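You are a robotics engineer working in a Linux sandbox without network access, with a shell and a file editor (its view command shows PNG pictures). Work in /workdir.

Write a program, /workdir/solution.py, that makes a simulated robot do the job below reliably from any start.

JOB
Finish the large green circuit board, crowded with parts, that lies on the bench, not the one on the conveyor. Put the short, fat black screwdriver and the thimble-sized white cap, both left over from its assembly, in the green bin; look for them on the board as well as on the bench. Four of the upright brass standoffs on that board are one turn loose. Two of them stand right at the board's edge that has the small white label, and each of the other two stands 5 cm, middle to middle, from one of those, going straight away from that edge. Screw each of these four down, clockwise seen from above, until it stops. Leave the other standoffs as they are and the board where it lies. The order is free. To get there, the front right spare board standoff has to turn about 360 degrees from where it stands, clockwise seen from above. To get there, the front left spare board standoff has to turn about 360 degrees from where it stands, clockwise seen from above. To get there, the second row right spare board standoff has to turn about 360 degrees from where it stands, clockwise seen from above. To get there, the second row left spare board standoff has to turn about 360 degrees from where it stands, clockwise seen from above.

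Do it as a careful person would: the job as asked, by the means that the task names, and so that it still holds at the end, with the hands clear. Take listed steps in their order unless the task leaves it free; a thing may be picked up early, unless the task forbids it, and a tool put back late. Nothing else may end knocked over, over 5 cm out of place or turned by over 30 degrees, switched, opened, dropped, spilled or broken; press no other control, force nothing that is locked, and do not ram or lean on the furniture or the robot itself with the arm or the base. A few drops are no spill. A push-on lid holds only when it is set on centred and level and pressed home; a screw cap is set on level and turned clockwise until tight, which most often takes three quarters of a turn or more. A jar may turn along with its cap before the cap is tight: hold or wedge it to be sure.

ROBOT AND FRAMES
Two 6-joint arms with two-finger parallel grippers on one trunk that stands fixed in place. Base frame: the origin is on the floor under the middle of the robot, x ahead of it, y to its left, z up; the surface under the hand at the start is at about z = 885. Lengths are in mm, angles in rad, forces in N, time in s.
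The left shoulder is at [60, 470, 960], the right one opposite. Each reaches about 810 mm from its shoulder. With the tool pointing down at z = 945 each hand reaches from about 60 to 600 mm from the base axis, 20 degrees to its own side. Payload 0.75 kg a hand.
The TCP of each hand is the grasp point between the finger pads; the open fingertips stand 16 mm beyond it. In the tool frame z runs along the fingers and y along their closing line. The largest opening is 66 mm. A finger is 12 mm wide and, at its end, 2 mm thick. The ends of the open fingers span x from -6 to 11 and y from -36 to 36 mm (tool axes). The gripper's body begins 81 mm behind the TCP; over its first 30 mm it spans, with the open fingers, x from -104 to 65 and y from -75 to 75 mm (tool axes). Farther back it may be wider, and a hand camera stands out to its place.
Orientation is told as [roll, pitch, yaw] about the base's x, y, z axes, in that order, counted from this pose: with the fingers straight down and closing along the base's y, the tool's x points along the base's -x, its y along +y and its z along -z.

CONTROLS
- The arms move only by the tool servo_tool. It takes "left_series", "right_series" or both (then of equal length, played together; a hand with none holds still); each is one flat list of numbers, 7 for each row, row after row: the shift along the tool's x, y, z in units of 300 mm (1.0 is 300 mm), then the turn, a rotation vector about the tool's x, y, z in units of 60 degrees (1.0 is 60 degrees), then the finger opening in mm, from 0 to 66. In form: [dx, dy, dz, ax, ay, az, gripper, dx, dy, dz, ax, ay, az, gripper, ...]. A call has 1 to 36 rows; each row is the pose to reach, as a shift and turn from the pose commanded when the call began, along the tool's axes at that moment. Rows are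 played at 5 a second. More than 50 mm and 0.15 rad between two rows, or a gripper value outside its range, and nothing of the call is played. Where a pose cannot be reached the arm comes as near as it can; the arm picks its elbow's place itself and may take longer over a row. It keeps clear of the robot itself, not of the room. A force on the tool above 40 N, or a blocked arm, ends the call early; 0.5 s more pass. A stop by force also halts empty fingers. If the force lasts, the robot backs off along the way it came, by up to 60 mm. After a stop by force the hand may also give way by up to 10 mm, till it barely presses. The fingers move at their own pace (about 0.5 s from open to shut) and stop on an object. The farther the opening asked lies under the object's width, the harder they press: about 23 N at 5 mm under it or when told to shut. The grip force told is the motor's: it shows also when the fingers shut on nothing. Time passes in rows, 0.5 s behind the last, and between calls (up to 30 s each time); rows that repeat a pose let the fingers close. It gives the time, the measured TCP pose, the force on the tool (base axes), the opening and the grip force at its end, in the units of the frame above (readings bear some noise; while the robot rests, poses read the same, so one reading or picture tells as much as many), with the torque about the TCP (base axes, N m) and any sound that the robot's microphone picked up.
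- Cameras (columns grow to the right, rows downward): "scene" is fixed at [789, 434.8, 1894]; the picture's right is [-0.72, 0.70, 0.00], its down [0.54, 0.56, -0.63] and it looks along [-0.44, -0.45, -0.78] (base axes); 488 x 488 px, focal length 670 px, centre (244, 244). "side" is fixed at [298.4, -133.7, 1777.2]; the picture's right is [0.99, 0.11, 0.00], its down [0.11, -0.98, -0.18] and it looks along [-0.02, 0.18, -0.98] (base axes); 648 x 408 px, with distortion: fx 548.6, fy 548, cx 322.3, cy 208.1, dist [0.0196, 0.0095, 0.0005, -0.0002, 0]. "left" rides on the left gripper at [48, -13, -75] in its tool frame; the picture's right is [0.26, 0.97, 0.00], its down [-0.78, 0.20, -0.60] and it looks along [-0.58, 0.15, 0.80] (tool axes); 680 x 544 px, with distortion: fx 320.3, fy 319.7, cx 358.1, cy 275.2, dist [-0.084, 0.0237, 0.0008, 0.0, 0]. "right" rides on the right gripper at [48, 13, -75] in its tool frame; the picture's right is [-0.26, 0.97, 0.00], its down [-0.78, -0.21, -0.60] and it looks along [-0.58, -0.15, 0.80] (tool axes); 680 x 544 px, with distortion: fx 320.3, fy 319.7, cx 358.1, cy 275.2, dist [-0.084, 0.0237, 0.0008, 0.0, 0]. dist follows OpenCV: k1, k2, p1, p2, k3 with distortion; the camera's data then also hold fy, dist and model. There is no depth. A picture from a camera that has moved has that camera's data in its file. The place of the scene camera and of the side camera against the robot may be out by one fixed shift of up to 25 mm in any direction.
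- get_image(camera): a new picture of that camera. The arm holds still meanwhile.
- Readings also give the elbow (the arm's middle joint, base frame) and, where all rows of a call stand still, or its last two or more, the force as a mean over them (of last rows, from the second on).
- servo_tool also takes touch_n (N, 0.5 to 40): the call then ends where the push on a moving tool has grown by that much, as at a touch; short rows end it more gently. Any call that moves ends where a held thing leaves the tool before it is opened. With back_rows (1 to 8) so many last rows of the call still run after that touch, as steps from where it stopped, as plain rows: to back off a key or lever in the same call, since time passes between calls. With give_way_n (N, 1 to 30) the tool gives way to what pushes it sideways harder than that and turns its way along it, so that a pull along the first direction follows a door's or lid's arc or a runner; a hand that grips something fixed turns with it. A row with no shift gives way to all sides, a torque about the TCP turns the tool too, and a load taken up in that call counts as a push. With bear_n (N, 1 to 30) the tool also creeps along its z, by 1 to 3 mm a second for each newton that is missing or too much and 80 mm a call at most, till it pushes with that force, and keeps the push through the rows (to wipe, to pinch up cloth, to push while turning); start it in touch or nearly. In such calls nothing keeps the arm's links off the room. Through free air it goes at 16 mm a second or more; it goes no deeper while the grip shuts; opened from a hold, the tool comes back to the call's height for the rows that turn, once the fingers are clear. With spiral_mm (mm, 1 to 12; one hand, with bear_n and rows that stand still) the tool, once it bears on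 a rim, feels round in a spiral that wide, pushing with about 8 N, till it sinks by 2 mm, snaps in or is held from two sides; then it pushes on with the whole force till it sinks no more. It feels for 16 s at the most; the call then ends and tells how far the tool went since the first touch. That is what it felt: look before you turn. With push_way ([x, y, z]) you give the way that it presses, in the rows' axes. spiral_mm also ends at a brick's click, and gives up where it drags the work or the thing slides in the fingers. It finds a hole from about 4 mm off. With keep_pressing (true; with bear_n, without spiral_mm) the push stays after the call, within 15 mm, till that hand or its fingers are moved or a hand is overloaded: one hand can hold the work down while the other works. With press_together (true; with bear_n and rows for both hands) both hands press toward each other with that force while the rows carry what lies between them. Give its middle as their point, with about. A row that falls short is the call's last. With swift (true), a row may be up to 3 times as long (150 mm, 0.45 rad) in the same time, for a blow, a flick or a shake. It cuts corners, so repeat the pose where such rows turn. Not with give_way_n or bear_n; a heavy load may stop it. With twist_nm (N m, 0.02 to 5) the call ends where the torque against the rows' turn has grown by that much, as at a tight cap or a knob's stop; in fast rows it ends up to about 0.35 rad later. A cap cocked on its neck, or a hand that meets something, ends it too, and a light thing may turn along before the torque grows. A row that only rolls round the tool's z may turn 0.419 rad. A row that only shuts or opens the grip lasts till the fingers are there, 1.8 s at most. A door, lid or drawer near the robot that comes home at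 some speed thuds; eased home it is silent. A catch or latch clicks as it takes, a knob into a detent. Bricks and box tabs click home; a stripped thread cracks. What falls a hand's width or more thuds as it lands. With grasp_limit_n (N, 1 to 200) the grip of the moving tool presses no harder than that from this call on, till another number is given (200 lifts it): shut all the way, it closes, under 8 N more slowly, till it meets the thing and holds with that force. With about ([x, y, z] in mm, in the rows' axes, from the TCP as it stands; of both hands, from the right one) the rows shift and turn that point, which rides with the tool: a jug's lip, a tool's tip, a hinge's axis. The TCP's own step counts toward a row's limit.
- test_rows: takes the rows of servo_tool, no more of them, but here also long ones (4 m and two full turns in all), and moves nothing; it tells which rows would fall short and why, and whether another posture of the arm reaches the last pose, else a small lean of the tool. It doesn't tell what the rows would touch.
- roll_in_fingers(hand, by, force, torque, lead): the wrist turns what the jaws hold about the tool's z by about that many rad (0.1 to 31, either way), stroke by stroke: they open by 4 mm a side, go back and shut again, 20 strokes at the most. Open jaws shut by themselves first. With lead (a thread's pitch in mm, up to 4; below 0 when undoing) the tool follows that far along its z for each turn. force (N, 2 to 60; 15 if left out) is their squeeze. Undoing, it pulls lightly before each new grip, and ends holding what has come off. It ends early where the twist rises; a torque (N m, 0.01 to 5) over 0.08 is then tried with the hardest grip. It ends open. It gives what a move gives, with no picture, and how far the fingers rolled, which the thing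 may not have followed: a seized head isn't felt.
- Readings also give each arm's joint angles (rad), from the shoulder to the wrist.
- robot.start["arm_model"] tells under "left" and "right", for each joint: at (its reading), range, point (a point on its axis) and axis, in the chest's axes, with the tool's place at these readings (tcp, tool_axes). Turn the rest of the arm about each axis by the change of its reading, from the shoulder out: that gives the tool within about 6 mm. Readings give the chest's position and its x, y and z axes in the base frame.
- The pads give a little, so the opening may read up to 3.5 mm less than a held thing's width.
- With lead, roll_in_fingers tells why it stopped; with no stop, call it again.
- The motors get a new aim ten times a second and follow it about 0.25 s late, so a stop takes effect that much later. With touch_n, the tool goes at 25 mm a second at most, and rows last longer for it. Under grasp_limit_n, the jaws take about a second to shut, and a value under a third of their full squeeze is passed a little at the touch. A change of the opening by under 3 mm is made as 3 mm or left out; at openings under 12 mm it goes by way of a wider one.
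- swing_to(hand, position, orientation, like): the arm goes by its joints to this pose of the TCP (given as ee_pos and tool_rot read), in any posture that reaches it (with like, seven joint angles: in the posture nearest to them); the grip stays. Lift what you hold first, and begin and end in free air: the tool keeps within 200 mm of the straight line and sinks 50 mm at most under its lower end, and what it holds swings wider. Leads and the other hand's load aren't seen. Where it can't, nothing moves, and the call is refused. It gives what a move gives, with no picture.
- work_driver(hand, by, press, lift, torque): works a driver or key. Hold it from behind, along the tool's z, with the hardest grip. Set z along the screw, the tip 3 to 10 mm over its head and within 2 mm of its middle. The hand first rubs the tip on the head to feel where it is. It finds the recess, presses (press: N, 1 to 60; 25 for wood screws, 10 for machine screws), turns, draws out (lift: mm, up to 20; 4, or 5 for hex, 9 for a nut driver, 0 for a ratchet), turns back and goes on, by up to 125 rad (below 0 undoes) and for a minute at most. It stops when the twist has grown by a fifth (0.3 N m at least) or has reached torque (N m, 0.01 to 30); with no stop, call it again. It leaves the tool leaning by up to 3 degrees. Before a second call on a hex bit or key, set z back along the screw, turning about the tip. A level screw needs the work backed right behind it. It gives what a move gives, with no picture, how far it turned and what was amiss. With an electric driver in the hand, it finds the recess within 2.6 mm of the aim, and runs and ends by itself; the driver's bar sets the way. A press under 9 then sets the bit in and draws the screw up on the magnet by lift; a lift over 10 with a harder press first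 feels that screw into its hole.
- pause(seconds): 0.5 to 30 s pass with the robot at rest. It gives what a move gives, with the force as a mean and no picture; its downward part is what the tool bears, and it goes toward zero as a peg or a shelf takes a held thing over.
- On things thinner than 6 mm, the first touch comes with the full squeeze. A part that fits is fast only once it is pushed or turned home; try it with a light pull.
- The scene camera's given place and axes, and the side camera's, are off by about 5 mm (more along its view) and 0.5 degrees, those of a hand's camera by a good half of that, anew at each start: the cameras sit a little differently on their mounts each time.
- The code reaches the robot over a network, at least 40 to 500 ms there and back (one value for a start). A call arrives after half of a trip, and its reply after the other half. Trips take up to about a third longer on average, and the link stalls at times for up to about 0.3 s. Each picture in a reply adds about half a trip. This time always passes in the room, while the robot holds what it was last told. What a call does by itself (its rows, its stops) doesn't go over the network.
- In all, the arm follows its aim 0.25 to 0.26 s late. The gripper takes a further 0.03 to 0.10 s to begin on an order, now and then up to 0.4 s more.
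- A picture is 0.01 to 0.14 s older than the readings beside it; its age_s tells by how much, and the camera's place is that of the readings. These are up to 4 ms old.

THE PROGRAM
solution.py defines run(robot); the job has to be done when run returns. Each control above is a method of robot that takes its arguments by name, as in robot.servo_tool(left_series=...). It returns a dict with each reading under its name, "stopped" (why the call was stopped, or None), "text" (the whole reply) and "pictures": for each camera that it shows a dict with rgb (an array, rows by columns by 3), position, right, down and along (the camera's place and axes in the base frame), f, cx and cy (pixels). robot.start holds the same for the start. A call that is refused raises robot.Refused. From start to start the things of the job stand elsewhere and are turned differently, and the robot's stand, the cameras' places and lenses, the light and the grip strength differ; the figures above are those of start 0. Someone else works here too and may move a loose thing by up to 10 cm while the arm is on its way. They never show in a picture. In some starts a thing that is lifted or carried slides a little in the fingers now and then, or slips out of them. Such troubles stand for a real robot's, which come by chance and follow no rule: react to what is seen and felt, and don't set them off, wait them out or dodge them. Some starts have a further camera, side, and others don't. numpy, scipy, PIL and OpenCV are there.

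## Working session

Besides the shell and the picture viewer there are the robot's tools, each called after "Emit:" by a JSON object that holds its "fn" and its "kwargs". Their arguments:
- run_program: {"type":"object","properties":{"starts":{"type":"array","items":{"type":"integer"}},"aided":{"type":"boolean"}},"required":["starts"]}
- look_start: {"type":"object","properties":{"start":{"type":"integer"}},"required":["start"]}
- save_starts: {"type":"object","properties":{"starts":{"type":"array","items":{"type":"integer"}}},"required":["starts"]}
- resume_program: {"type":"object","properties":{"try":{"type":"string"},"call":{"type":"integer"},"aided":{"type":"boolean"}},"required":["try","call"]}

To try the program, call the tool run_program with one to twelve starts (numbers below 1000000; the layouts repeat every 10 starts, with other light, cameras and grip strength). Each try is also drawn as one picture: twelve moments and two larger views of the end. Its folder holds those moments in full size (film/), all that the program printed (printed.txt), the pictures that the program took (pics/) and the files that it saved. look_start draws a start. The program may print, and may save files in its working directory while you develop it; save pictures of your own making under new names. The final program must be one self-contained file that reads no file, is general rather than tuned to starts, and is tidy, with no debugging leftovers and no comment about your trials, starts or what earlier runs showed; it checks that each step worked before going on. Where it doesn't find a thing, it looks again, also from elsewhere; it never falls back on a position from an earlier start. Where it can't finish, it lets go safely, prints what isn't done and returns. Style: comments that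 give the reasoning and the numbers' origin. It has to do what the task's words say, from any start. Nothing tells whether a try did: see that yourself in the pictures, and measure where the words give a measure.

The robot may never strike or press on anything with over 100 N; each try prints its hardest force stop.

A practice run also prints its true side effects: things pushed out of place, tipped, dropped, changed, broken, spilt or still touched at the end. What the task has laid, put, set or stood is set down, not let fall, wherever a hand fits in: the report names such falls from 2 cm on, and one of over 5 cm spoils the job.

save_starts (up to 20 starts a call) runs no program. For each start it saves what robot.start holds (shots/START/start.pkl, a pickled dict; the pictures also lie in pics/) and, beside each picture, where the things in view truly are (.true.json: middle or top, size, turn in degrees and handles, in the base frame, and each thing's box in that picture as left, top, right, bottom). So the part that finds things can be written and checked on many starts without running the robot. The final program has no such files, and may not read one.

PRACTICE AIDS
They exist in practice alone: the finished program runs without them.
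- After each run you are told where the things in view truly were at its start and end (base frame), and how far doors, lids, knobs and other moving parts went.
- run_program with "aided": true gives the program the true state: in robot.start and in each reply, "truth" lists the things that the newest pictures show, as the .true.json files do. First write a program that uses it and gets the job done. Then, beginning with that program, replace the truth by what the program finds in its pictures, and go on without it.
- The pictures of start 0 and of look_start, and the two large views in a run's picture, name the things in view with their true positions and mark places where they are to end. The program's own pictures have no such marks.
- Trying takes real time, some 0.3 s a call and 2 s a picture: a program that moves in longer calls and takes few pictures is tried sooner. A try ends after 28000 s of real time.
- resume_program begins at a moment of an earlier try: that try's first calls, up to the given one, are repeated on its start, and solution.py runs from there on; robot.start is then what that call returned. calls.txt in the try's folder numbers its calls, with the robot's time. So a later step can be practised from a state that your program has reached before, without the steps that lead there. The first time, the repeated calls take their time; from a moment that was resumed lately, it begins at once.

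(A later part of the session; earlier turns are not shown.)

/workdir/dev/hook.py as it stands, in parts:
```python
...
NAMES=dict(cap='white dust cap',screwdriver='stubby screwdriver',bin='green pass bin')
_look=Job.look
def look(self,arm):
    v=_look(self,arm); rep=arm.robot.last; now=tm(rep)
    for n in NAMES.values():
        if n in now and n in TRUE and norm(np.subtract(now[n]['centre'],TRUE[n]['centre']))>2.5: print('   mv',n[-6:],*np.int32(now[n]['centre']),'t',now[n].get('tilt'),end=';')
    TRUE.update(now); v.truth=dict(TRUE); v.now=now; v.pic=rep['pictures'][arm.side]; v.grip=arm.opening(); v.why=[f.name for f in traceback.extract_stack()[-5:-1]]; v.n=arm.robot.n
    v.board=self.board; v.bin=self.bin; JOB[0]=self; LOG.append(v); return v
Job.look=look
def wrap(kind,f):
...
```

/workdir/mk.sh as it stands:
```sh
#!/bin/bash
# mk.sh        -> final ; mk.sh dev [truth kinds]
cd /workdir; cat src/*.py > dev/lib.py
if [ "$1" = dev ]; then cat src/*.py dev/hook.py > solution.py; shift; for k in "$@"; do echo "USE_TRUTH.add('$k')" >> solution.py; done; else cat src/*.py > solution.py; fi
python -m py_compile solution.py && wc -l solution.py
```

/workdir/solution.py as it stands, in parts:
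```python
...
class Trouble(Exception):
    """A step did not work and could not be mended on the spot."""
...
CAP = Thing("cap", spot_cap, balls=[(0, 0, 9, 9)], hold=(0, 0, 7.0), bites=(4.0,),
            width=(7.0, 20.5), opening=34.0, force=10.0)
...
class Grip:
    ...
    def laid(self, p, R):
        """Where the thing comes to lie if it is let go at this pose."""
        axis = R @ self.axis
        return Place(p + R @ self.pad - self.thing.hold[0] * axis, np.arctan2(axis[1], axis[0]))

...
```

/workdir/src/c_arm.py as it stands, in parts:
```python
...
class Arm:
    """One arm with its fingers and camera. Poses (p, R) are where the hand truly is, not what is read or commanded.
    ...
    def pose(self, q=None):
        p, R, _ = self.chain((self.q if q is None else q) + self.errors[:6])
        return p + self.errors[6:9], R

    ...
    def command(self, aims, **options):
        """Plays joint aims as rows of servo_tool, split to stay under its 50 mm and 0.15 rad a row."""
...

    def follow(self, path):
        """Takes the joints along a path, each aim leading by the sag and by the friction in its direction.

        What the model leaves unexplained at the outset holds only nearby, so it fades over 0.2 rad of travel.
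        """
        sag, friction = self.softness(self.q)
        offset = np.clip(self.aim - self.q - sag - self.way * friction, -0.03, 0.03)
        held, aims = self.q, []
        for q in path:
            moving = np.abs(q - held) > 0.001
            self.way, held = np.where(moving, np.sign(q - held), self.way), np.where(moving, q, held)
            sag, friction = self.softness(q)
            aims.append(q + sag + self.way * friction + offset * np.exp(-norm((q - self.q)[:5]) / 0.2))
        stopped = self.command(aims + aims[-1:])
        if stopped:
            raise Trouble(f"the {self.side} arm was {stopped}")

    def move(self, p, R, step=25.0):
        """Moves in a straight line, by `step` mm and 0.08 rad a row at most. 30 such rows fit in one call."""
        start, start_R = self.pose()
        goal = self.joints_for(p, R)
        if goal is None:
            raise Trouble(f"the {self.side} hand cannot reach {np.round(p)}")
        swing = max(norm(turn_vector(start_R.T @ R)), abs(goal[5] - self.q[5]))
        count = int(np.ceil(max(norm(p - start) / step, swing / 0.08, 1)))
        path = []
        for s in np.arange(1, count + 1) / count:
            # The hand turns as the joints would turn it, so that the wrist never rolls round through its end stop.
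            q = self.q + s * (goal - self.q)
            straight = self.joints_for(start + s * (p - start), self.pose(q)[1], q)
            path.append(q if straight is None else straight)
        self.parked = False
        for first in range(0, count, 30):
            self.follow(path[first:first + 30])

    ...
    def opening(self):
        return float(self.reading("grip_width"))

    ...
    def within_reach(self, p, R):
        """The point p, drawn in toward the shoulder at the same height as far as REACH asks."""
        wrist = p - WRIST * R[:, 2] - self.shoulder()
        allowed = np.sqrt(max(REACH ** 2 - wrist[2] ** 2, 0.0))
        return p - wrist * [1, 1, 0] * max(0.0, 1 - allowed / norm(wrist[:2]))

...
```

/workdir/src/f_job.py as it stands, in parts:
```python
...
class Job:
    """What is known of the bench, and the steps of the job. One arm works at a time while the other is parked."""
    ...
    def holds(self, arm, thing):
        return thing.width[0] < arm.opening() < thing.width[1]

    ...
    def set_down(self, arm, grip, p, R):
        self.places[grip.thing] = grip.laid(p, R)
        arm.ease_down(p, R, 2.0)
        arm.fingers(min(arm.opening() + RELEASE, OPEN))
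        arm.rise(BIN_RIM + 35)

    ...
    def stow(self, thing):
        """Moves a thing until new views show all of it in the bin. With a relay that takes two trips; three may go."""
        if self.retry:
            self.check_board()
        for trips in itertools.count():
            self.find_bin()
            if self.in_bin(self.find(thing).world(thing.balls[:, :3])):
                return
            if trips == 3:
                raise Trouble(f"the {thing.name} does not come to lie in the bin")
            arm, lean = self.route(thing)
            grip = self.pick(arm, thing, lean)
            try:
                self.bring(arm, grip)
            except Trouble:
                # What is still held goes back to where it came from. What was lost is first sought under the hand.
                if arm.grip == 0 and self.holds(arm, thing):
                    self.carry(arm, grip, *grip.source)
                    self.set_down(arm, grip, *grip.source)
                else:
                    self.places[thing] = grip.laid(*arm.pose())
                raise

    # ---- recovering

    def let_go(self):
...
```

```bash
cd /workdir && python - <<'E'
import re
def sub(f,a,b):
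    s=open(f).read(); assert s.count(a)==1,(f,a,s.count(a)); open(f,'w').write(s.replace(a,b))
f='src/c_arm.py'
sub(f,"    def follow(self, path):","    def follow(self, path, **options):")
sub(f,"stopped = self.command(aims + aims[-1:])","stopped = self.command(aims + aims[-1:], **options)")
sub(f,"    def move(self, p, R, step=25.0):","    def move(self, p, R, step=25.0, **options):")
sub(f,"self.follow(path[first:first + 30])","self.follow(path[first:first + 30], **options)")
f='src/f_job.py'
sub(f,'''            except Trouble:
                # What is still held goes back to where it came from. What was lost is first sought under the hand.
                if arm.grip == 0 and self.holds(arm, thing):
                    self.carry(arm, grip, *grip.source)
                    self.set_down(arm, grip, *grip.source)
                else:
                    self.places[thing] = grip.laid(*arm.pose())
                raise

    # ---- recovering
''','''            except Exception:
                self.put_back(arm, grip)
                raise

    # ---- recovering

    def put_back(self, arm, grip):
        """Returns a thing to where it was taken, if it is still held. Failing that, it is lowered until it touches.

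        10 N tell a touch from the usual changes in friction. A thing that was lost is first sought under the hand.
        """
        if self.holds(arm, grip.thing):
            with contextlib.suppress(Trouble):
                self.carry(arm, grip, *grip.source)
                self.set_down(arm, grip, *grip.source)
                return
        p, R = arm.pose()
        self.places[grip.thing] = grip.laid(p, R)
        if self.holds(arm, grip.thing):
            arm.move(arm.within_reach(np.append(p[:2], grip.source[0][2]), R), R, step=4.0, touch_n=10.0)
''')
sub(f,"        return thing.width[0] < arm.opening() < thing.width[1]","        return arm.grip == 0 and thing.width[0] < arm.opening() < thing.width[1]")
f='dev/hook.py'
sub(f,'''_look=Job.look
def look(self,arm):
    v=_look(self,arm); rep''','''_ji=Job.__init__
def ji(self,robot):
    JOB[0]=self; _ji(self,robot)
Job.__init__=ji
_look=Arm.look
def look(arm):
    self=JOB[0]; v=_look(arm); rep''')
sub(f,"Job.look=look","Arm.look=look")
sub(f,"v.board=self.board; v.bin=self.bin; JOB[0]=self;","v.board=self.board; v.bin=self.bin;")
E
./mk.sh dev && cat >> solution.py <<'E'

# fault injection of my own: bar the way twice for the screwdriver, once for the cap
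FAULTS={'screwdriver':2,'cap':1}
_carry=Job.carry
def carry(self,arm,grip,p,R):
    n=FAULTS[grip.thing.name]
    if n:
        FAULTS[grip.thing.name]-=1
        if n==2 or grip.thing is CAP:
            q,Q=grip.source
            _carry(self,arm,grip,q if n==2 else p,Q if n==2 else R)
        raise Trouble('injected')
    return _carry(self,arm,grip,p,R)
Job.carry=carry
E
python -m py_compile solution.py; ls runs | tail -3; grep -n "grasp_limit_n" runs/019_start57/calls.txt | tail -12 | cut -c1-160; head -3 runs/019_start57/calls.txt | cut -c1-200
```

```text
1657 solution.py
019_start68
019_start70
019_start75
1 1.8 s swing_to
2 3.7 s swing_to
3 7.3 s servo_tool
```

Emit:
{"fn": "run_program", "kwargs": {"starts": [57], "aided": true}}

```text
start 57: the program ran to its end; ended at 866 s after 441 calls; force stops 0; side effects: none; picture: runs/020_start57/film.png
truly, at the start (base frame, mm): stubby screwdriver middle [460.0, 70.0, 903.0], turned -90.0 degrees; green pass bin top [423.0, -225.0, 888.0], turned 119.0 degrees; front right spare board standoff middle [311.0, -8.0, 903.0], turned to 1080.0 degrees (shut 0.0, open 1440.0); front left spare board standoff middle [314.0, 147.0, 903.0], turned to 1080.0 degrees (shut 0.0, open 1440.0); second row right spare board standoff middle [364.0, -6.0, 903.0], turned to 1080.0 degrees (shut 0.0, open 1440.0); second row left spare board standoff middle [364.0, 152.0, 903.0], turned to 1080.0 degrees (shut 0.0, open 1440.0); white dust cap middle [510.0, -53.0, 894.0], turned -88.0 degrees; second row middle spare board standoff middle [341.0, 64.0, 902.0], turned to 1440.0 degrees (shut 0.0, open 1440.0); third row left spare board standoff middle [414.0, 150.0, 902.0], turned to 1440.0 degrees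 (shut 0.0, open 1440.0); third row right spare board standoff middle [418.0, 64.0, 902.0], turned to 1440.0 degrees (shut 0.0, open 1440.0); spare circuit board middle [430.0, 100.0, 902.0], turned -90.0 degrees; left edge near spare board standoff middle [406.0, 208.0, 902.0], turned to 1440.0 degrees (shut 0.0, open 1440.0); green pass bin middle [422.0, -224.0, 907.0], turned 119.0 degrees; left edge far spare board standoff middle [447.0, 208.0, 902.0], turned to 1440.0 degrees (shut 0.0, open 1440.0); rear left spare board standoff middle [529.0, 143.0, 902.0], turned to 1440.0 degrees (shut 0.0, open 1440.0); rear right spare board standoff middle [532.0, -8.0, 902.0], turned to 1440.0 degrees (shut 0.0, open 1440.0)
truly, at the end (base frame, mm): stubby screwdriver middle [414.0, -210.0, 904.0], turned -58.0 degrees; green pass bin top [423.0, -225.0, 888.0], turned 119.0 degrees; front right spare board standoff middle [308.0, -6.0, 902.0], turned to 1440.0 degrees (shut 0.0, open 1440.0); front left spare board standoff middle [312.0, 149.0, 902.0], turned to 1440.0 degrees (shut 0.0, open 1440.0); second row right spare board standoff middle [361.0, -5.0, 902.0], turned to 1440.0 degrees (shut 0.0, open 1440.0); second row left spare board standoff middle [362.0, 153.0, 902.0], turned to 1440.0 degrees (shut 0.0, open 1440.0); white dust cap middle [450.0, -273.0, 897.0], turned 176.0 degrees; left edge near spare board standoff middle [404.0, 209.0, 902.0], turned to 1440.0 degrees (shut 0.0, open 1440.0); green pass bin middle [422.0, -224.0, 907.0], turned 119.0 degrees; left edge far spare board standoff middle [445.0, 209.0, 902.0], turned to 1440.0 degrees (shut 0.0, open 1440.0); third row left spare board standoff middle [412.0, 151.0, 902.0], turned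 to 1440.0 degrees (shut 0.0, open 1440.0); second row middle spare board standoff middle [338.0, 65.0, 902.0], turned to 1440.0 degrees (shut 0.0, open 1440.0); spare circuit board middle [427.0, 101.0, 902.0], turned -90.0 degrees; third row right spare board standoff middle [415.0, 65.0, 902.0], turned to 1440.0 degrees (shut 0.0, open 1440.0); rear left spare board standoff middle [527.0, 143.0, 902.0], turned to 1440.0 degrees (shut 0.0, open 1440.0); amber standoff driver middle [623.0, 380.0, 913.0], turned 180.0 degrees
truly, parts that move: front right spare board standoff turns from 0 (shut) to 1440 (open) degrees: 1080 at the start, 1080 to 1440 on the way, 1440 at the end; front left spare board standoff turns from 0 (shut) to 1440 (open) degrees: 1080 at the start, 1080 to 1440 on the way, 1440 at the end; second row right spare board standoff turns from 0 (shut) to 1440 (open) degrees: 1080 at the start, 1080 to 1440 on the way, 1440 at the end; second row left spare board standoff turns from 0 (shut) to 1440 (open) degrees: 1080 at the start, 1079.9 to 1440 on the way, 1440 at the end; second row middle spare board standoff turns from 0 (shut) to 1440 (open) degrees: 1440 at the start, 1440 to 1440 on the way, 1440 at the end; third row left spare board standoff turns from 0 (shut) to 1440 (open) degrees: 1440 at the start, 1440 to 1440 on the way, 1440 at the end; third row right spare board standoff turns from 0 (shut) to 1440 (open) degrees: 1440 at the start, 1440 to 1440 on the way, 1440 at the end; left edge near spare board standoff turns from 0 (shut) to 1440 (open) degrees: 1440 at the start, 1440 to 1440 on the way, 1440 at the end
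cal 34; cal 38; front right 1440.0 1 2; second row right 1440.0 2 3; front left 1440.0 -1 -3; second row left 1440.0 0 -0;    none screwdriver 267   STOP call 283 stopped in row 14 (left hand): the force on the tool changed by as much as was asked; the commanded pose now l
Trying again to put the screwdriver in the bin, as the left arm was stopped in row 14 (left hand): the force on the tool changed by as much as was asked; the commanded pose now lies on the row's line, as far along as the tool got.

   scr left w34 b6 p4 -> [315 -67] p18 t18   mv driver 315 -98 901 t 0;   mv driver 416 -211 953 t 1;
   scr right w33 b11 p0 -> [ 409 -186] p0 t0   mv driver 414 -210 904 t 0;   mv st cap 436 -51 894 t 0;   none cap 361Trying again to put the cap in the bin, as the cap is no longer where it was.
   none cap 372
   cap right w17 b4 p6 -> [434 -41] p6 t0Trying again to put the cap in the bin, as injected.
   mv st cap 451 -271 946 t 0;
   cap right w17 b3 p6 -> [ 458 -264] p6 t0   mv st cap 450 -273 897 t 0;All four standoffs are screwed down; the screwdriver and the cap are in the bin.
cpu 60
```

```bash
cd /workdir && ./mk.sh && awk 'length>120{print FILENAME": "FNR": "length}' solution.py; grep -n -i "truth\|open(\|pickle\|trial\|start [0-9]\|debug" solution.py; md5sum solution.py
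```

```text
1567 solution.py
a2ed73b2d0a766fcff7f2a6c11b6294b  solution.py
```

Emit:
{"fn": "run_program", "kwargs": {"starts": [100,101,102,103,104,105,106,107,108,109]}}

```text
start 100: the program ran to its end; ended at 727 s after 432 calls; force stops 0; side effects: none; picture: runs/021_start100/film.png
truly, at the start (base frame, mm): stubby screwdriver middle [460.0, 70.0, 903.0], turned -90.0 degrees; green pass bin top [353.0, -125.0, 888.0], turned 13.0 degrees; front right spare board standoff middle [311.0, -8.0, 903.0], turned to 1080.0 degrees (shut 0.0, open 1440.0); front left spare board standoff middle [314.0, 147.0, 903.0], turned to 1080.0 degrees (shut 0.0, open 1440.0); second row right spare board standoff middle [364.0, -6.0, 903.0], turned to 1080.0 degrees (shut 0.0, open 1440.0); second row left spare board standoff middle [364.0, 152.0, 903.0], turned to 1080.0 degrees (shut 0.0, open 1440.0); white dust cap middle [493.0, -75.0, 894.0], turned 72.0 degrees; green pass bin middle [354.0, -125.0, 907.0], turned 13.0 degrees; left edge near spare board standoff middle [406.0, 208.0, 902.0], turned to 1440.0 degrees (shut 0.0, open 1440.0); third row left spare board standoff middle [414.0, 150.0, 902.0], turned to 1440.0 degrees (shut 0.0, open 1440.0); second row middle spare board standoff middle [341.0, 64.0, 902.0], turned to 1440.0 degrees (shut 0.0, open 1440.0); left edge far spare board standoff middle [447.0, 208.0, 902.0], turned to 1440.0 degrees (shut 0.0, open 1440.0); spare circuit board middle [430.0, 100.0, 902.0], turned -90.0 degrees; third row right spare board standoff middle [418.0, 64.0, 902.0], turned to 1440.0 degrees (shut 0.0, open 1440.0); rear left spare board standoff middle [529.0, 143.0, 902.0],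 turned to 1440.0 degrees (shut 0.0, open 1440.0); rear right spare board standoff middle [532.0, -8.0, 902.0], turned to 1440.0 degrees (shut 0.0, open 1440.0)
truly, at the end (base frame, mm): stubby screwdriver middle [350.0, -127.0, 904.0], turned 28.0 degrees; green pass bin top [353.0, -125.0, 888.0], turned 13.0 degrees; front right spare board standoff middle [310.0, -6.0, 902.0], turned to 1440.0 degrees (shut 0.0, open 1440.0); front left spare board standoff middle [315.0, 148.0, 902.0], turned to 1440.0 degrees (shut 0.0, open 1440.0); second row right spare board standoff middle [363.0, -6.0, 902.0], turned to 1440.0 degrees (shut 0.0, open 1440.0); second row left spare board standoff middle [366.0, 152.0, 902.0], turned to 1440.0 degrees (shut 0.0, open 1440.0); white dust cap middle [461.0, -138.0, 894.0], turned 66.0 degrees; left edge near spare board standoff middle [408.0, 208.0, 902.0], turned to 1440.0 degrees (shut 0.0, open 1440.0); left edge far spare board standoff middle [449.0, 207.0, 902.0], turned to 1440.0 degrees (shut 0.0, open 1440.0); third row left spare board standoff middle [416.0, 150.0, 902.0], turned to 1440.0 degrees (shut 0.0, open 1440.0); green pass bin middle [354.0, -125.0, 907.0], turned 13.0 degrees; second row middle spare board standoff middle [341.0, 65.0, 902.0], turned to 1440.0 degrees (shut 0.0, open 1440.0); spare circuit board middle [431.0, 99.0, 902.0], turned -91.0 degrees; third row right spare board standoff middle [418.0, 64.0, 902.0], turned to 1440.0 degrees (shut 0.0, open 1440.0); rear left spare board standoff middle [530.0, 141.0, 902.0], turned to 1440.0 degrees (shut 0.0, open 1440.0); amber standoff driver middle [623.0, 380.0, 913.0], turned 180.0 degrees
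truly, parts that move: front right spare board standoff turns from 0 (shut) to 1440 (open) degrees: 1080 at the start, 1080 to 1440 on the way, 1440 at the end; front left spare board standoff turns from 0 (shut) to 1440 (open) degrees: 1080 at the start, 1080 to 1440 on the way, 1440 at the end; second row right spare board standoff turns from 0 (shut) to 1440 (open) degrees: 1080 at the start, 1080 to 1440 on the way, 1440 at the end; second row left spare board standoff turns from 0 (shut) to 1440 (open) degrees: 1080 at the start, 1079.9 to 1440 on the way, 1440 at the end; left edge near spare board standoff turns from 0 (shut) to 1440 (open) degrees: 1440 at the start, 1440 to 1440 on the way, 1440 at the end; third row left spare board standoff turns from 0 (shut) to 1440 (open) degrees: 1440 at the start, 1440 to 1440 on the way, 1440 at the end; second row middle spare board standoff turns from 0 (shut) to 1440 (open) degrees: 1440 at the start, 1440 to 1440 on the way, 1440 at the end; left edge far spare board standoff turns from 0 (shut) to 1440 (open) degrees: 1440 at the start, 1440 to 1440 on the way, 1440 at the end
Trying again to put the cap in the bin, as the cap is no longer where it was.
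Trying again to put the cap in the bin, as the cap was not found.
Trying again to put the cap in the bin, as the cap was not found.
Trying again to put the cap in the bin, as the cap is no longer where it was.
Not done: could not put the cap in the bin: the cap is no longer where it was.

start 101: the program ran to its end; ended at 580 s after 345 calls; force stops 0; side effects: none; picture: runs/021_start101/film.png
truly, at the start (base frame, mm): stubby screwdriver middle [410.0, 120.0, 903.0], turned -90.0 degrees; green pass bin top [376.0, -181.0, 888.0], turned 87.0 degrees; front right spare board standoff middle [261.0, 42.0, 903.0], turned to 1080.0 degrees (shut 0.0, open 1440.0); front left spare board standoff middle [264.0, 197.0, 903.0], turned to 1080.0 degrees (shut 0.0, open 1440.0); second row right spare board standoff middle [314.0, 44.0, 903.0], turned to 1080.0 degrees (shut 0.0, open 1440.0); second row left spare board standoff middle [314.0, 202.0, 903.0], turned to 1080.0 degrees (shut 0.0, open 1440.0); white dust cap middle [429.0, 8.0, 894.0], turned 172.0 degrees; green pass bin middle [376.0, -180.0, 907.0], turned 87.0 degrees; third row left spare board standoff middle [364.0, 200.0, 902.0], turned to 1440.0 degrees (shut 0.0, open 1440.0); second row middle spare board standoff middle [291.0, 114.0, 902.0], turned to 1440.0 degrees (shut 0.0, open 1440.0); third row right spare board standoff middle [368.0, 114.0, 902.0], turned to 1440.0 degrees (shut 0.0, open 1440.0); spare circuit board middle [380.0, 150.0, 902.0], turned -90.0 degrees; left edge near spare board standoff middle [356.0, 258.0, 902.0], turned to 1440.0 degrees (shut 0.0, open 1440.0); left edge far spare board standoff middle [397.0, 258.0, 902.0], turned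 to 1440.0 degrees (shut 0.0, open 1440.0); rear left spare board standoff middle [479.0, 193.0, 902.0], turned to 1440.0 degrees (shut 0.0, open 1440.0); rear right spare board standoff middle [482.0, 42.0, 902.0], turned to 1440.0 degrees (shut 0.0, open 1440.0)
truly, at the end (base frame, mm): stubby screwdriver middle [376.0, -198.0, 904.0], turned 88.0 degrees; green pass bin top [376.0, -181.0, 888.0], turned 87.0 degrees; front right spare board standoff middle [258.0, 48.0, 902.0], turned to 1440.0 degrees (shut 0.0, open 1440.0); front left spare board standoff middle [265.0, 203.0, 902.0], turned to 1440.0 degrees (shut 0.0, open 1440.0); second row right spare board standoff middle [311.0, 49.0, 902.0], turned to 1440.0 degrees (shut 0.0, open 1440.0); second row left spare board standoff middle [315.0, 207.0, 902.0], turned to 1440.0 degrees (shut 0.0, open 1440.0); white dust cap middle [379.0, -129.0, 897.0], turned -145.0 degrees; left edge near spare board standoff middle [358.0, 262.0, 902.0], turned to 1440.0 degrees (shut 0.0, open 1440.0); left edge far spare board standoff middle [399.0, 261.0, 902.0], turned to 1440.0 degrees (shut 0.0, open 1440.0); third row left spare board standoff middle [365.0, 204.0, 902.0], turned to 1440.0 degrees (shut 0.0, open 1440.0); green pass bin middle [376.0, -179.0, 907.0], turned 87.0 degrees; second row middle spare board standoff middle [290.0, 119.0, 902.0], turned to 1440.0 degrees (shut 0.0, open 1440.0); spare circuit board middle [380.0, 153.0, 902.0], turned -91.0 degrees; third row right spare board standoff middle [367.0, 118.0, 902.0], turned to 1440.0 degrees (shut 0.0, open 1440.0); rear left spare board standoff middle [479.0, 195.0, 902.0], turned to 1440.0 degrees (shut 0.0, open 1440.0); amber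 standoff driver middle [573.0, 430.0, 913.0], turned 180.0 degrees
truly, parts that move: front right spare board standoff turns from 0 (shut) to 1440 (open) degrees: 1080 at the start, 1080 to 1440 on the way, 1440 at the end; front left spare board standoff turns from 0 (shut) to 1440 (open) degrees: 1080 at the start, 1080 to 1440 on the way, 1440 at the end; second row right spare board standoff turns from 0 (shut) to 1440 (open) degrees: 1080 at the start, 1080 to 1440 on the way, 1440 at the end; second row left spare board standoff turns from 0 (shut) to 1440 (open) degrees: 1080 at the start, 1079.1 to 1440 on the way, 1440 at the end; third row left spare board standoff turns from 0 (shut) to 1440 (open) degrees: 1440 at the start, 1440 to 1440 on the way, 1440 at the end; second row middle spare board standoff turns from 0 (shut) to 1440 (open) degrees: 1440 at the start, 1440 to 1440 on the way, 1440 at the end; third row right spare board standoff turns from 0 (shut) to 1440 (open) degrees: 1440 at the start, 1440 to 1440 on the way, 1440 at the end; left edge near spare board standoff turns from 0 (shut) to 1440 (open) degrees: 1440 at the start, 1440 to 1440 on the way, 1440 at the end
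All four standoffs are screwed down; the screwdriver and the cap are in the bin.

start 102: the program ran to its end; ended at 545 s after 345 calls; force stops 0; side effects: none; picture: runs/021_start102/film.png
truly, at the start (base frame, mm): stubby screwdriver middle [460.0, 70.0, 903.0], turned -90.0 degrees; green pass bin top [384.0, -114.0, 888.0], turned -92.0 degrees; front right spare board standoff middle [311.0, -8.0, 903.0], turned to 1080.0 degrees (shut 0.0, open 1440.0); front left spare board standoff middle [314.0, 147.0, 903.0], turned to 1080.0 degrees (shut 0.0, open 1440.0); second row right spare board standoff middle [364.0, -6.0, 903.0], turned to 1080.0 degrees (shut 0.0, open 1440.0); second row left spare board standoff middle [364.0, 152.0, 903.0], turned to 1080.0 degrees (shut 0.0, open 1440.0); white dust cap middle [523.0, -93.0, 894.0], turned 19.0 degrees; second row middle spare board standoff middle [341.0, 64.0, 902.0], turned to 1440.0 degrees (shut 0.0, open 1440.0); green pass bin middle [384.0, -115.0, 907.0], turned -92.0 degrees; third row left spare board standoff middle [414.0, 150.0, 902.0], turned to 1440.0 degrees (shut 0.0, open 1440.0); third row right spare board standoff middle [418.0, 64.0, 902.0], turned to 1440.0 degrees (shut 0.0, open 1440.0); left edge near spare board standoff middle [406.0, 208.0, 902.0], turned to 1440.0 degrees (shut 0.0, open 1440.0); spare circuit board middle [430.0, 100.0, 902.0], turned -90.0 degrees; left edge far spare board standoff middle [447.0, 208.0, 902.0], turned to 1440.0 degrees (shut 0.0, open 1440.0); rear left spare board standoff middle [529.0, 143.0, 902.0], turned to 1440.0 degrees (shut 0.0, open 1440.0); rear right spare board standoff middle [532.0, -8.0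, 902.0], turned to 1440.0 degrees (shut 0.0, open 1440.0)
truly, at the end (base frame, mm): stubby screwdriver middle [387.0, -105.0, 904.0], turned -91.0 degrees; green pass bin top [384.0, -114.0, 888.0], turned -92.0 degrees; front right spare board standoff middle [309.0, -7.0, 902.0], turned to 1440.0 degrees (shut 0.0, open 1440.0); front left spare board standoff middle [313.0, 148.0, 902.0], turned to 1440.0 degrees (shut 0.0, open 1440.0); second row right spare board standoff middle [362.0, -5.0, 902.0], turned to 1440.0 degrees (shut 0.0, open 1440.0); second row left spare board standoff middle [363.0, 153.0, 902.0], turned to 1440.0 degrees (shut 0.0, open 1440.0); white dust cap middle [359.0, -143.0, 897.0], turned 139.0 degrees; left edge near spare board standoff middle [405.0, 208.0, 902.0], turned to 1440.0 degrees (shut 0.0, open 1440.0); left edge far spare board standoff middle [446.0, 208.0, 902.0], turned to 1440.0 degrees (shut 0.0, open 1440.0); green pass bin middle [384.0, -116.0, 907.0], turned -92.0 degrees; third row left spare board standoff middle [414.0, 150.0, 902.0], turned to 1440.0 degrees (shut 0.0, open 1440.0); second row middle spare board standoff middle [340.0, 65.0, 902.0], turned to 1440.0 degrees (shut 0.0, open 1440.0); spare circuit board middle [429.0, 100.0, 902.0], turned -90.0 degrees; third row right spare board standoff middle [417.0, 64.0, 902.0], turned to 1440.0 degrees (shut 0.0, open 1440.0); rear left spare board standoff middle [528.0, 143.0, 902.0], turned to 1440.0 degrees (shut 0.0, open 1440.0); amber standoff driver middle [623.0, 380.0, 913.0], turned -180.0 degrees
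truly, parts that move: front right spare board standoff turns from 0 (shut) to 1440 (open) degrees: 1080 at the start, 1080 to 1440 on the way, 1440 at the end; front left spare board standoff turns from 0 (shut) to 1440 (open) degrees: 1080 at the start, 1080 to 1440 on the way, 1440 at the end; second row right spare board standoff turns from 0 (shut) to 1440 (open) degrees: 1080 at the start, 1080 to 1440 on the way, 1440 at the end; second row left spare board standoff turns from 0 (shut) to 1440 (open) degrees: 1080 at the start, 1079.9 to 1440 on the way, 1440 at the end; second row middle spare board standoff turns from 0 (shut) to 1440 (open) degrees: 1440 at the start, 1440 to 1440 on the way, 1440 at the end; third row left spare board standoff turns from 0 (shut) to 1440 (open) degrees: 1440 at the start, 1440 to 1440 on the way, 1440 at the end; third row right spare board standoff turns from 0 (shut) to 1440 (open) degrees: 1440 at the start, 1440 to 1440 on the way, 1440 at the end; left edge near spare board standoff turns from 0 (shut) to 1440 (open) degrees: 1440 at the start, 1440 to 1440 on the way, 1440 at the end
All four standoffs are screwed down; the screwdriver and the cap are in the bin.

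start 103: the program ran to its end; ended at 603 s after 317 calls; force stops 0; side effects: none; picture: runs/021_start103/film.png
truly, at the start (base frame, mm): stubby screwdriver middle [410.0, 20.0, 903.0], turned -90.0 degrees; green pass bin top [282.0, -257.0, 888.0], turned 111.0 degrees; front right spare board standoff middle [261.0, -58.0, 903.0], turned to 1080.0 degrees (shut 0.0, open 1440.0); front left spare board standoff middle [264.0, 97.0, 903.0], turned to 1080.0 degrees (shut 0.0, open 1440.0); second row right spare board standoff middle [314.0, -56.0, 903.0], turned to 1080.0 degrees (shut 0.0, open 1440.0); second row left spare board standoff middle [314.0, 102.0, 903.0], turned to 1080.0 degrees (shut 0.0, open 1440.0); white dust cap middle [472.0, -130.0, 894.0], turned 65.0 degrees; second row middle spare board standoff middle [291.0, 14.0, 902.0], turned to 1440.0 degrees (shut 0.0, open 1440.0); green pass bin middle [281.0, -256.0, 907.0], turned 111.0 degrees; third row left spare board standoff middle [364.0, 100.0, 902.0], turned to 1440.0 degrees (shut 0.0, open 1440.0); left edge near spare board standoff middle [356.0, 158.0, 902.0], turned to 1440.0 degrees (shut 0.0, open 1440.0); third row right spare board standoff middle [368.0, 14.0, 902.0], turned to 1440.0 degrees (shut 0.0, open 1440.0); spare circuit board middle [380.0, 50.0, 902.0], turned -90.0 degrees; left edge far spare board standoff middle [397.0, 158.0, 902.0], turned to 1440.0 degrees (shut 0.0, open 1440.0); rear left spare board standoff middle [479.0, 93.0, 902.0], turned to 1440.0 degrees (shut 0.0, open 1440.0); rear right spare board standoff middle [482.0, -58.0, 902.0], turned to 1440.0 degrees (shut 0.0, open 1440.0)
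truly, at the end (base frame, mm): stubby screwdriver middle [291.0, -275.0, 904.0], turned -67.0 degrees; green pass bin top [282.0, -256.0, 888.0], turned 111.0 degrees; front right spare board standoff middle [259.0, -55.0, 902.0], turned to 1440.0 degrees (shut 0.0, open 1440.0); front left spare board standoff middle [263.0, 100.0, 902.0], turned to 1440.0 degrees (shut 0.0, open 1440.0); second row right spare board standoff middle [312.0, -54.0, 902.0], turned to 1440.0 degrees (shut 0.0, open 1440.0); second row left spare board standoff middle [313.0, 104.0, 902.0], turned to 1440.0 degrees (shut 0.0, open 1440.0); white dust cap middle [263.0, -208.0, 897.0], turned 132.0 degrees; green pass bin middle [282.0, -255.0, 907.0], turned 111.0 degrees; left edge near spare board standoff middle [356.0, 160.0, 902.0], turned to 1440.0 degrees (shut 0.0, open 1440.0); left edge far spare board standoff middle [397.0, 159.0, 902.0], turned to 1440.0 degrees (shut 0.0, open 1440.0); third row left spare board standoff middle [364.0, 102.0, 902.0], turned to 1440.0 degrees (shut 0.0, open 1440.0); amber standoff driver middle [573.0, 330.0, 913.0], turned -180.0 degrees; driver spindle middle [555.0, 445.0, 916.0], slid to -0.0 (shut 0.0, open 8.0); hexagon socket middle [555.0, 469.0, 916.0], turned to 0.0 degrees (shut 0.0, open 360.0); spare circuit board middle [379.0, 52.0, 902.0], turned -91.0 degrees; second row middle spare board standoff middle [289.0, 16.0, 902.0], turned to 1440.0 degrees (shut 0.0, open 1440.0)
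truly, parts that move: front right spare board standoff turns from 0 (shut) to 1440 (open) degrees: 1080 at the start, 1080 to 1440 on the way, 1440 at the end; front left spare board standoff turns from 0 (shut) to 1440 (open) degrees: 1080 at the start, 1080 to 1440 on the way, 1440 at the end; second row right spare board standoff turns from 0 (shut) to 1440 (open) degrees: 1080 at the start, 1080 to 1440 on the way, 1440 at the end; second row left spare board standoff turns from 0 (shut) to 1440 (open) degrees: 1080 at the start, 1079.9 to 1440 on the way, 1440 at the end; second row middle spare board standoff turns from 0 (shut) to 1440 (open) degrees: 1440 at the start, 1440 to 1440 on the way, 1440 at the end; third row left spare board standoff turns from 0 (shut) to 1440 (open) degrees: 1440 at the start, 1440 to 1440 on the way, 1440 at the end; left edge near spare board standoff turns from 0 (shut) to 1440 (open) degrees: 1440 at the start, 1440 to 1440 on the way, 1440 at the end; third row right spare board standoff turns from 0 (shut) to 1440 (open) degrees: 1440 at the start, 1440 to 1440 on the way, 1440 at the end
All four standoffs are screwed down; the screwdriver and the cap are in the bin.

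start 104: the program ran to its end; ended at 586 s after 357 calls; force stops 0; side effects: none; picture: runs/021_start104/film.png
truly, at the start (base frame, mm): stubby screwdriver middle [460.0, 120.0, 903.0], turned -90.0 degrees; green pass bin top [426.0, -162.0, 888.0], turned -156.0 degrees; front right spare board standoff middle [311.0, 42.0, 903.0], turned to 1080.0 degrees (shut 0.0, open 1440.0); front left spare board standoff middle [314.0, 197.0, 903.0], turned to 1080.0 degrees (shut 0.0, open 1440.0); second row right spare board standoff middle [364.0, 44.0, 903.0], turned to 1080.0 degrees (shut 0.0, open 1440.0); second row left spare board standoff middle [364.0, 202.0, 903.0], turned to 1080.0 degrees (shut 0.0, open 1440.0); white dust cap middle [478.0, 4.0, 894.0], turned -76.0 degrees; second row middle spare board standoff middle [341.0, 114.0, 902.0], turned to 1440.0 degrees (shut 0.0, open 1440.0); third row left spare board standoff middle [414.0, 200.0, 902.0], turned to 1440.0 degrees (shut 0.0, open 1440.0); left edge near spare board standoff middle [406.0, 258.0, 902.0], turned to 1440.0 degrees (shut 0.0, open 1440.0); third row right spare board standoff middle [418.0, 114.0, 902.0], turned to 1440.0 degrees (shut 0.0, open 1440.0); spare circuit board middle [430.0, 150.0, 902.0], turned -90.0 degrees; green pass bin middle [425.0, -163.0, 907.0], turned -156.0 degrees; left edge far spare board standoff middle [447.0, 258.0, 902.0], turned to 1440.0 degrees (shut 0.0, open 1440.0); rear left spare board standoff middle [529.0, 193.0, 902.0], turned to 1440.0 degrees (shut 0.0, open 1440.0); rear right spare board standoff middle [532.0, 42.0, 902.0], turned to 1440.0 degrees (shut 0.0, open 1440.0)
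truly, at the end (base frame, mm): stubby screwdriver middle [442.0, -156.0, 904.0], turned -155.0 degrees; green pass bin top [426.0, -162.0, 888.0], turned -156.0 degrees; front right spare board standoff middle [311.0, 43.0, 902.0], turned to 1440.0 degrees (shut 0.0, open 1440.0); front left spare board standoff middle [315.0, 197.0, 902.0], turned to 1440.0 degrees (shut 0.0, open 1440.0); second row right spare board standoff middle [364.0, 44.0, 902.0], turned to 1440.0 degrees (shut 0.0, open 1440.0); second row left spare board standoff middle [365.0, 202.0, 902.0], turned to 1440.0 degrees (shut 0.0, open 1440.0); white dust cap middle [382.0, -154.0, 897.0], turned 20.0 degrees; left edge near spare board standoff middle [408.0, 257.0, 902.0], turned to 1440.0 degrees (shut 0.0, open 1440.0); left edge far spare board standoff middle [449.0, 257.0, 902.0], turned to 1440.0 degrees (shut 0.0, open 1440.0); third row left spare board standoff middle [416.0, 199.0, 902.0], turned to 1440.0 degrees (shut 0.0, open 1440.0); second row middle spare board standoff middle [341.0, 114.0, 902.0], turned to 1440.0 degrees (shut 0.0, open 1440.0); spare circuit board middle [431.0, 149.0, 902.0], turned -91.0 degrees; green pass bin middle [425.0, -163.0, 907.0], turned -156.0 degrees; third row right spare board standoff middle [418.0, 113.0, 902.0], turned to 1440.0 degrees (shut 0.0, open 1440.0); amber standoff driver middle [623.0, 430.0, 913.0], turned 180.0 degrees; driver spindle middle [605.0, 544.0, 916.0], slid to -0.0 (shut 0.0, open 8.0)
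truly, parts that move: front right spare board standoff turns from 0 (shut) to 1440 (open) degrees: 1080 at the start, 1079.9 to 1440 on the way, 1440 at the end; front left spare board standoff turns from 0 (shut) to 1440 (open) degrees: 1080 at the start, 1080 to 1440 on the way, 1440 at the end; second row right spare board standoff turns from 0 (shut) to 1440 (open) degrees: 1080 at the start, 1079.9 to 1440 on the way, 1440 at the end; second row left spare board standoff turns from 0 (shut) to 1440 (open) degrees: 1080 at the start, 1080 to 1440 on the way, 1440 at the end; second row middle spare board standoff turns from 0 (shut) to 1440 (open) degrees: 1440 at the start, 1440 to 1440 on the way, 1440 at the end; third row left spare board standoff turns from 0 (shut) to 1440 (open) degrees: 1440 at the start, 1440 to 1440 on the way, 1440 at the end; left edge near spare board standoff turns from 0 (shut) to 1440 (open) degrees: 1440 at the start, 1440 to 1440 on the way, 1440 at the end; third row right spare board standoff turns from 0 (shut) to 1440 (open) degrees: 1440 at the start, 1440 to 1440 on the way, 1440 at the end
All four standoffs are screwed down; the screwdriver and the cap are in the bin.

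start 105: the program ran to its end; ended at 599 s after 321 calls; force stops 0; side effects: none; picture: runs/021_start105/film.png
truly, at the start (base frame, mm): stubby screwdriver middle [410.0, 120.0, 903.0], turned -90.0 degrees; green pass bin top [338.0, -101.0, 888.0], turned -60.0 degrees; front right spare board standoff middle [261.0, 42.0, 903.0], turned to 1080.0 degrees (shut 0.0, open 1440.0); front left spare board standoff middle [264.0, 197.0, 903.0], turned to 1080.0 degrees (shut 0.0, open 1440.0); second row right spare board standoff middle [314.0, 44.0, 903.0], turned to 1080.0 degrees (shut 0.0, open 1440.0); second row left spare board standoff middle [314.0, 202.0, 903.0], turned to 1080.0 degrees (shut 0.0, open 1440.0); white dust cap middle [452.0, 3.0, 894.0], turned -89.0 degrees; left edge near spare board standoff middle [356.0, 258.0, 902.0], turned to 1440.0 degrees (shut 0.0, open 1440.0); green pass bin middle [339.0, -102.0, 907.0], turned -60.0 degrees; third row left spare board standoff middle [364.0, 200.0, 902.0], turned to 1440.0 degrees (shut 0.0, open 1440.0); left edge far spare board standoff middle [397.0, 258.0, 902.0], turned to 1440.0 degrees (shut 0.0, open 1440.0); spare circuit board middle [380.0, 150.0, 902.0], turned -90.0 degrees; second row middle spare board standoff middle [291.0, 114.0, 902.0], turned to 1440.0 degrees (shut 0.0, open 1440.0); third row right spare board standoff middle [368.0, 114.0, 902.0], turned to 1440.0 degrees (shut 0.0, open 1440.0); rear left spare board standoff middle [479.0, 193.0, 902.0], turned to 1440.0 degrees (shut 0.0, open 1440.0); rear right spare board standoff middle [482.0, 42.0, 902.0], turned to 1440.0 degrees (shut 0.0, open 1440.0)
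truly, at the end (base frame, mm): stubby screwdriver middle [332.0, -102.0, 904.0], turned -62.0 degrees; green pass bin top [338.0, -101.0, 888.0], turned -60.0 degrees; front right spare board standoff middle [262.0, 41.0, 902.0], turned to 1440.0 degrees (shut 0.0, open 1440.0); front left spare board standoff middle [265.0, 195.0, 902.0], turned to 1440.0 degrees (shut 0.0, open 1440.0); second row right spare board standoff middle [315.0, 42.0, 902.0], turned to 1440.0 degrees (shut 0.0, open 1440.0); second row left spare board standoff middle [315.0, 200.0, 902.0], turned to 1440.0 degrees (shut 0.0, open 1440.0); white dust cap middle [380.0, -123.0, 897.0], turned -136.0 degrees; left edge near spare board standoff middle [357.0, 256.0, 902.0], turned to 1440.0 degrees (shut 0.0, open 1440.0); left edge far spare board standoff middle [398.0, 256.0, 902.0], turned to 1440.0 degrees (shut 0.0, open 1440.0); third row left spare board standoff middle [366.0, 198.0, 902.0], turned to 1440.0 degrees (shut 0.0, open 1440.0); second row middle spare board standoff middle [292.0, 112.0, 902.0], turned to 1440.0 degrees (shut 0.0, open 1440.0); spare circuit board middle [381.0, 148.0, 902.0], turned -90.0 degrees; third row right spare board standoff middle [369.0, 112.0, 902.0], turned to 1440.0 degrees (shut 0.0, open 1440.0); rear left spare board standoff middle [480.0, 191.0, 902.0], turned to 1440.0 degrees (shut 0.0, open 1440.0); green pass bin middle [339.0, -102.0, 907.0], turned -60.0 degrees; amber standoff driver middle [573.0, 430.0, 913.0], turned -180.0 degrees
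truly, parts that move: front right spare board standoff turns from 0 (shut) to 1440 (open) degrees: 1080 at the start, 1080 to 1440 on the way, 1440 at the end; front left spare board standoff turns from 0 (shut) to 1440 (open) degrees: 1080 at the start, 1080 to 1440 on the way, 1440 at the end; second row right spare board standoff turns from 0 (shut) to 1440 (open) degrees: 1080 at the start, 1080 to 1440 on the way, 1440 at the end; second row left spare board standoff turns from 0 (shut) to 1440 (open) degrees: 1080 at the start, 1079.8 to 1440 on the way, 1440 at the end; left edge near spare board standoff turns from 0 (shut) to 1440 (open) degrees: 1440 at the start, 1440 to 1440 on the way, 1440 at the end; third row left spare board standoff turns from 0 (shut) to 1440 (open) degrees: 1440 at the start, 1440 to 1440 on the way, 1440 at the end; left edge far spare board standoff turns from 0 (shut) to 1440 (open) degrees: 1440 at the start, 1440 to 1440 on the way, 1440 at the end; second row middle spare board standoff turns from 0 (shut) to 1440 (open) degrees: 1440 at the start, 1440 to 1440 on the way, 1440 at the end
All four standoffs are screwed down; the screwdriver and the cap are in the bin.

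start 106: the program ran to its end; ended at 686 s after 369 calls; force stops 0; side effects: none; picture: runs/021_start106/film.png
truly, at the start (base frame, mm): stubby screwdriver middle [410.0, 70.0, 903.0], turned -90.0 degrees; green pass bin top [319.0, -228.0, 888.0], turned 6.0 degrees; front right spare board standoff middle [261.0, -8.0, 903.0], turned to 1080.0 degrees (shut 0.0, open 1440.0); front left spare board standoff middle [264.0, 147.0, 903.0], turned to 1080.0 degrees (shut 0.0, open 1440.0); second row right spare board standoff middle [314.0, -6.0, 903.0], turned to 1080.0 degrees (shut 0.0, open 1440.0); second row left spare board standoff middle [314.0, 152.0, 903.0], turned to 1080.0 degrees (shut 0.0, open 1440.0); white dust cap middle [463.0, -58.0, 894.0], turned -33.0 degrees; second row middle spare board standoff middle [291.0, 64.0, 902.0], turned to 1440.0 degrees (shut 0.0, open 1440.0); third row left spare board standoff middle [364.0, 150.0, 902.0], turned to 1440.0 degrees (shut 0.0, open 1440.0); third row right spare board standoff middle [368.0, 64.0, 902.0], turned to 1440.0 degrees (shut 0.0, open 1440.0); spare circuit board middle [380.0, 100.0, 902.0], turned -90.0 degrees; left edge near spare board standoff middle [356.0, 208.0, 902.0], turned to 1440.0 degrees (shut 0.0, open 1440.0); green pass bin middle [320.0, -228.0, 907.0], turned 6.0 degrees; left edge far spare board standoff middle [397.0, 208.0, 902.0], turned to 1440.0 degrees (shut 0.0, open 1440.0); rear left spare board standoff middle [479.0, 143.0, 902.0], turned to 1440.0 degrees (shut 0.0, open 1440.0); rear right spare board standoff middle [482.0, -8.0, 902.0], turned to 1440.0 degrees (shut 0.0, open 1440.0)
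truly, at the end (base frame, mm): stubby screwdriver middle [304.0, -230.0, 904.0], turned -172.0 degrees; green pass bin top [319.0, -228.0, 888.0], turned 6.0 degrees; front right spare board standoff middle [261.0, -5.0, 902.0], turned to 1440.0 degrees (shut 0.0, open 1440.0); front left spare board standoff middle [266.0, 150.0, 902.0], turned to 1440.0 degrees (shut 0.0, open 1440.0); second row right spare board standoff middle [314.0, -4.0, 902.0], turned to 1440.0 degrees (shut 0.0, open 1440.0); second row left spare board standoff middle [316.0, 154.0, 902.0], turned to 1440.0 degrees (shut 0.0, open 1440.0); white dust cap middle [375.0, -220.0, 897.0], turned -71.0 degrees; green pass bin middle [320.0, -228.0, 907.0], turned 6.0 degrees; left edge near spare board standoff middle [359.0, 209.0, 902.0], turned to 1440.0 degrees (shut 0.0, open 1440.0); left edge far spare board standoff middle [400.0, 209.0, 902.0], turned to 1440.0 degrees (shut 0.0, open 1440.0); third row left spare board standoff middle [367.0, 151.0, 902.0], turned to 1440.0 degrees (shut 0.0, open 1440.0); spare circuit board middle [382.0, 101.0, 902.0], turned -91.0 degrees; second row middle spare board standoff middle [292.0, 66.0, 902.0], turned to 1440.0 degrees (shut 0.0, open 1440.0); rear left spare board standoff middle [481.0, 143.0, 902.0], turned to 1440.0 degrees (shut 0.0, open 1440.0); third row right spare board standoff middle [369.0, 65.0, 902.0], turned to 1440.0 degrees (shut 0.0, open 1440.0); orange driver cord middle [558.0, -89.0, 892.0]
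truly, parts that move: front right spare board standoff turns from 0 (shut) to 1440 (open) degrees: 1080 at the start, 1080 to 1440 on the way, 1440 at the end; front left spare board standoff turns from 0 (shut) to 1440 (open) degrees: 1080 at the start, 1080 to 1440 on the way, 1440 at the end; second row right spare board standoff turns from 0 (shut) to 1440 (open) degrees: 1080 at the start, 1080 to 1440 on the way, 1440 at the end; second row left spare board standoff turns from 0 (shut) to 1440 (open) degrees: 1080 at the start, 1079.9 to 1440 on the way, 1440 at the end; second row middle spare board standoff turns from 0 (shut) to 1440 (open) degrees: 1440 at the start, 1440 to 1440 on the way, 1440 at the end; third row left spare board standoff turns from 0 (shut) to 1440 (open) degrees: 1440 at the start, 1440 to 1440 on the way, 1440 at the end; third row right spare board standoff turns from 0 (shut) to 1440 (open) degrees: 1440 at the start, 1440 to 1440 on the way, 1440 at the end; left edge near spare board standoff turns from 0 (shut) to 1440 (open) degrees: 1440 at the start, 1440 to 1440 on the way, 1440 at the end
Trying again to put the screwdriver in the bin, as the left arm was stopped in row 5 (left hand): the held thing left the tool; the commanded pose is now the measured one.
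All four standoffs are screwed down; the screwdriver and the cap are in the bin.

start 107: the program ran to its end; ended at 699 s after 381 calls; force stops 0; side effects: none; picture: runs/021_start107/film.png
truly, at the start (base frame, mm): stubby screwdriver middle [460.0, 70.0, 903.0], turned -90.0 degrees; green pass bin top [423.0, -225.0, 888.0], turned 119.0 degrees; front right spare board standoff middle [311.0, -8.0, 903.0], turned to 1080.0 degrees (shut 0.0, open 1440.0); front left spare board standoff middle [314.0, 147.0, 903.0], turned to 1080.0 degrees (shut 0.0, open 1440.0); second row right spare board standoff middle [364.0, -6.0, 903.0], turned to 1080.0 degrees (shut 0.0, open 1440.0); second row left spare board standoff middle [364.0, 152.0, 903.0], turned to 1080.0 degrees (shut 0.0, open 1440.0); white dust cap middle [510.0, -53.0, 894.0], turned -88.0 degrees; second row middle spare board standoff middle [341.0, 64.0, 902.0], turned to 1440.0 degrees (shut 0.0, open 1440.0); third row left spare board standoff middle [414.0, 150.0, 902.0], turned to 1440.0 degrees (shut 0.0, open 1440.0); third row right spare board standoff middle [418.0, 64.0, 902.0], turned to 1440.0 degrees (shut 0.0, open 1440.0); spare circuit board middle [430.0, 100.0, 902.0], turned -90.0 degrees; left edge near spare board standoff middle [406.0, 208.0, 902.0], turned to 1440.0 degrees (shut 0.0, open 1440.0); green pass bin middle [422.0, -224.0, 907.0], turned 119.0 degrees; left edge far spare board standoff middle [447.0, 208.0, 902.0], turned to 1440.0 degrees (shut 0.0, open 1440.0); rear left spare board standoff middle [529.0, 143.0, 902.0], turned to 1440.0 degrees (shut 0.0, open 1440.0); rear right spare board standoff middle [532.0,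 -8.0, 902.0], turned to 1440.0 degrees (shut 0.0, open 1440.0)
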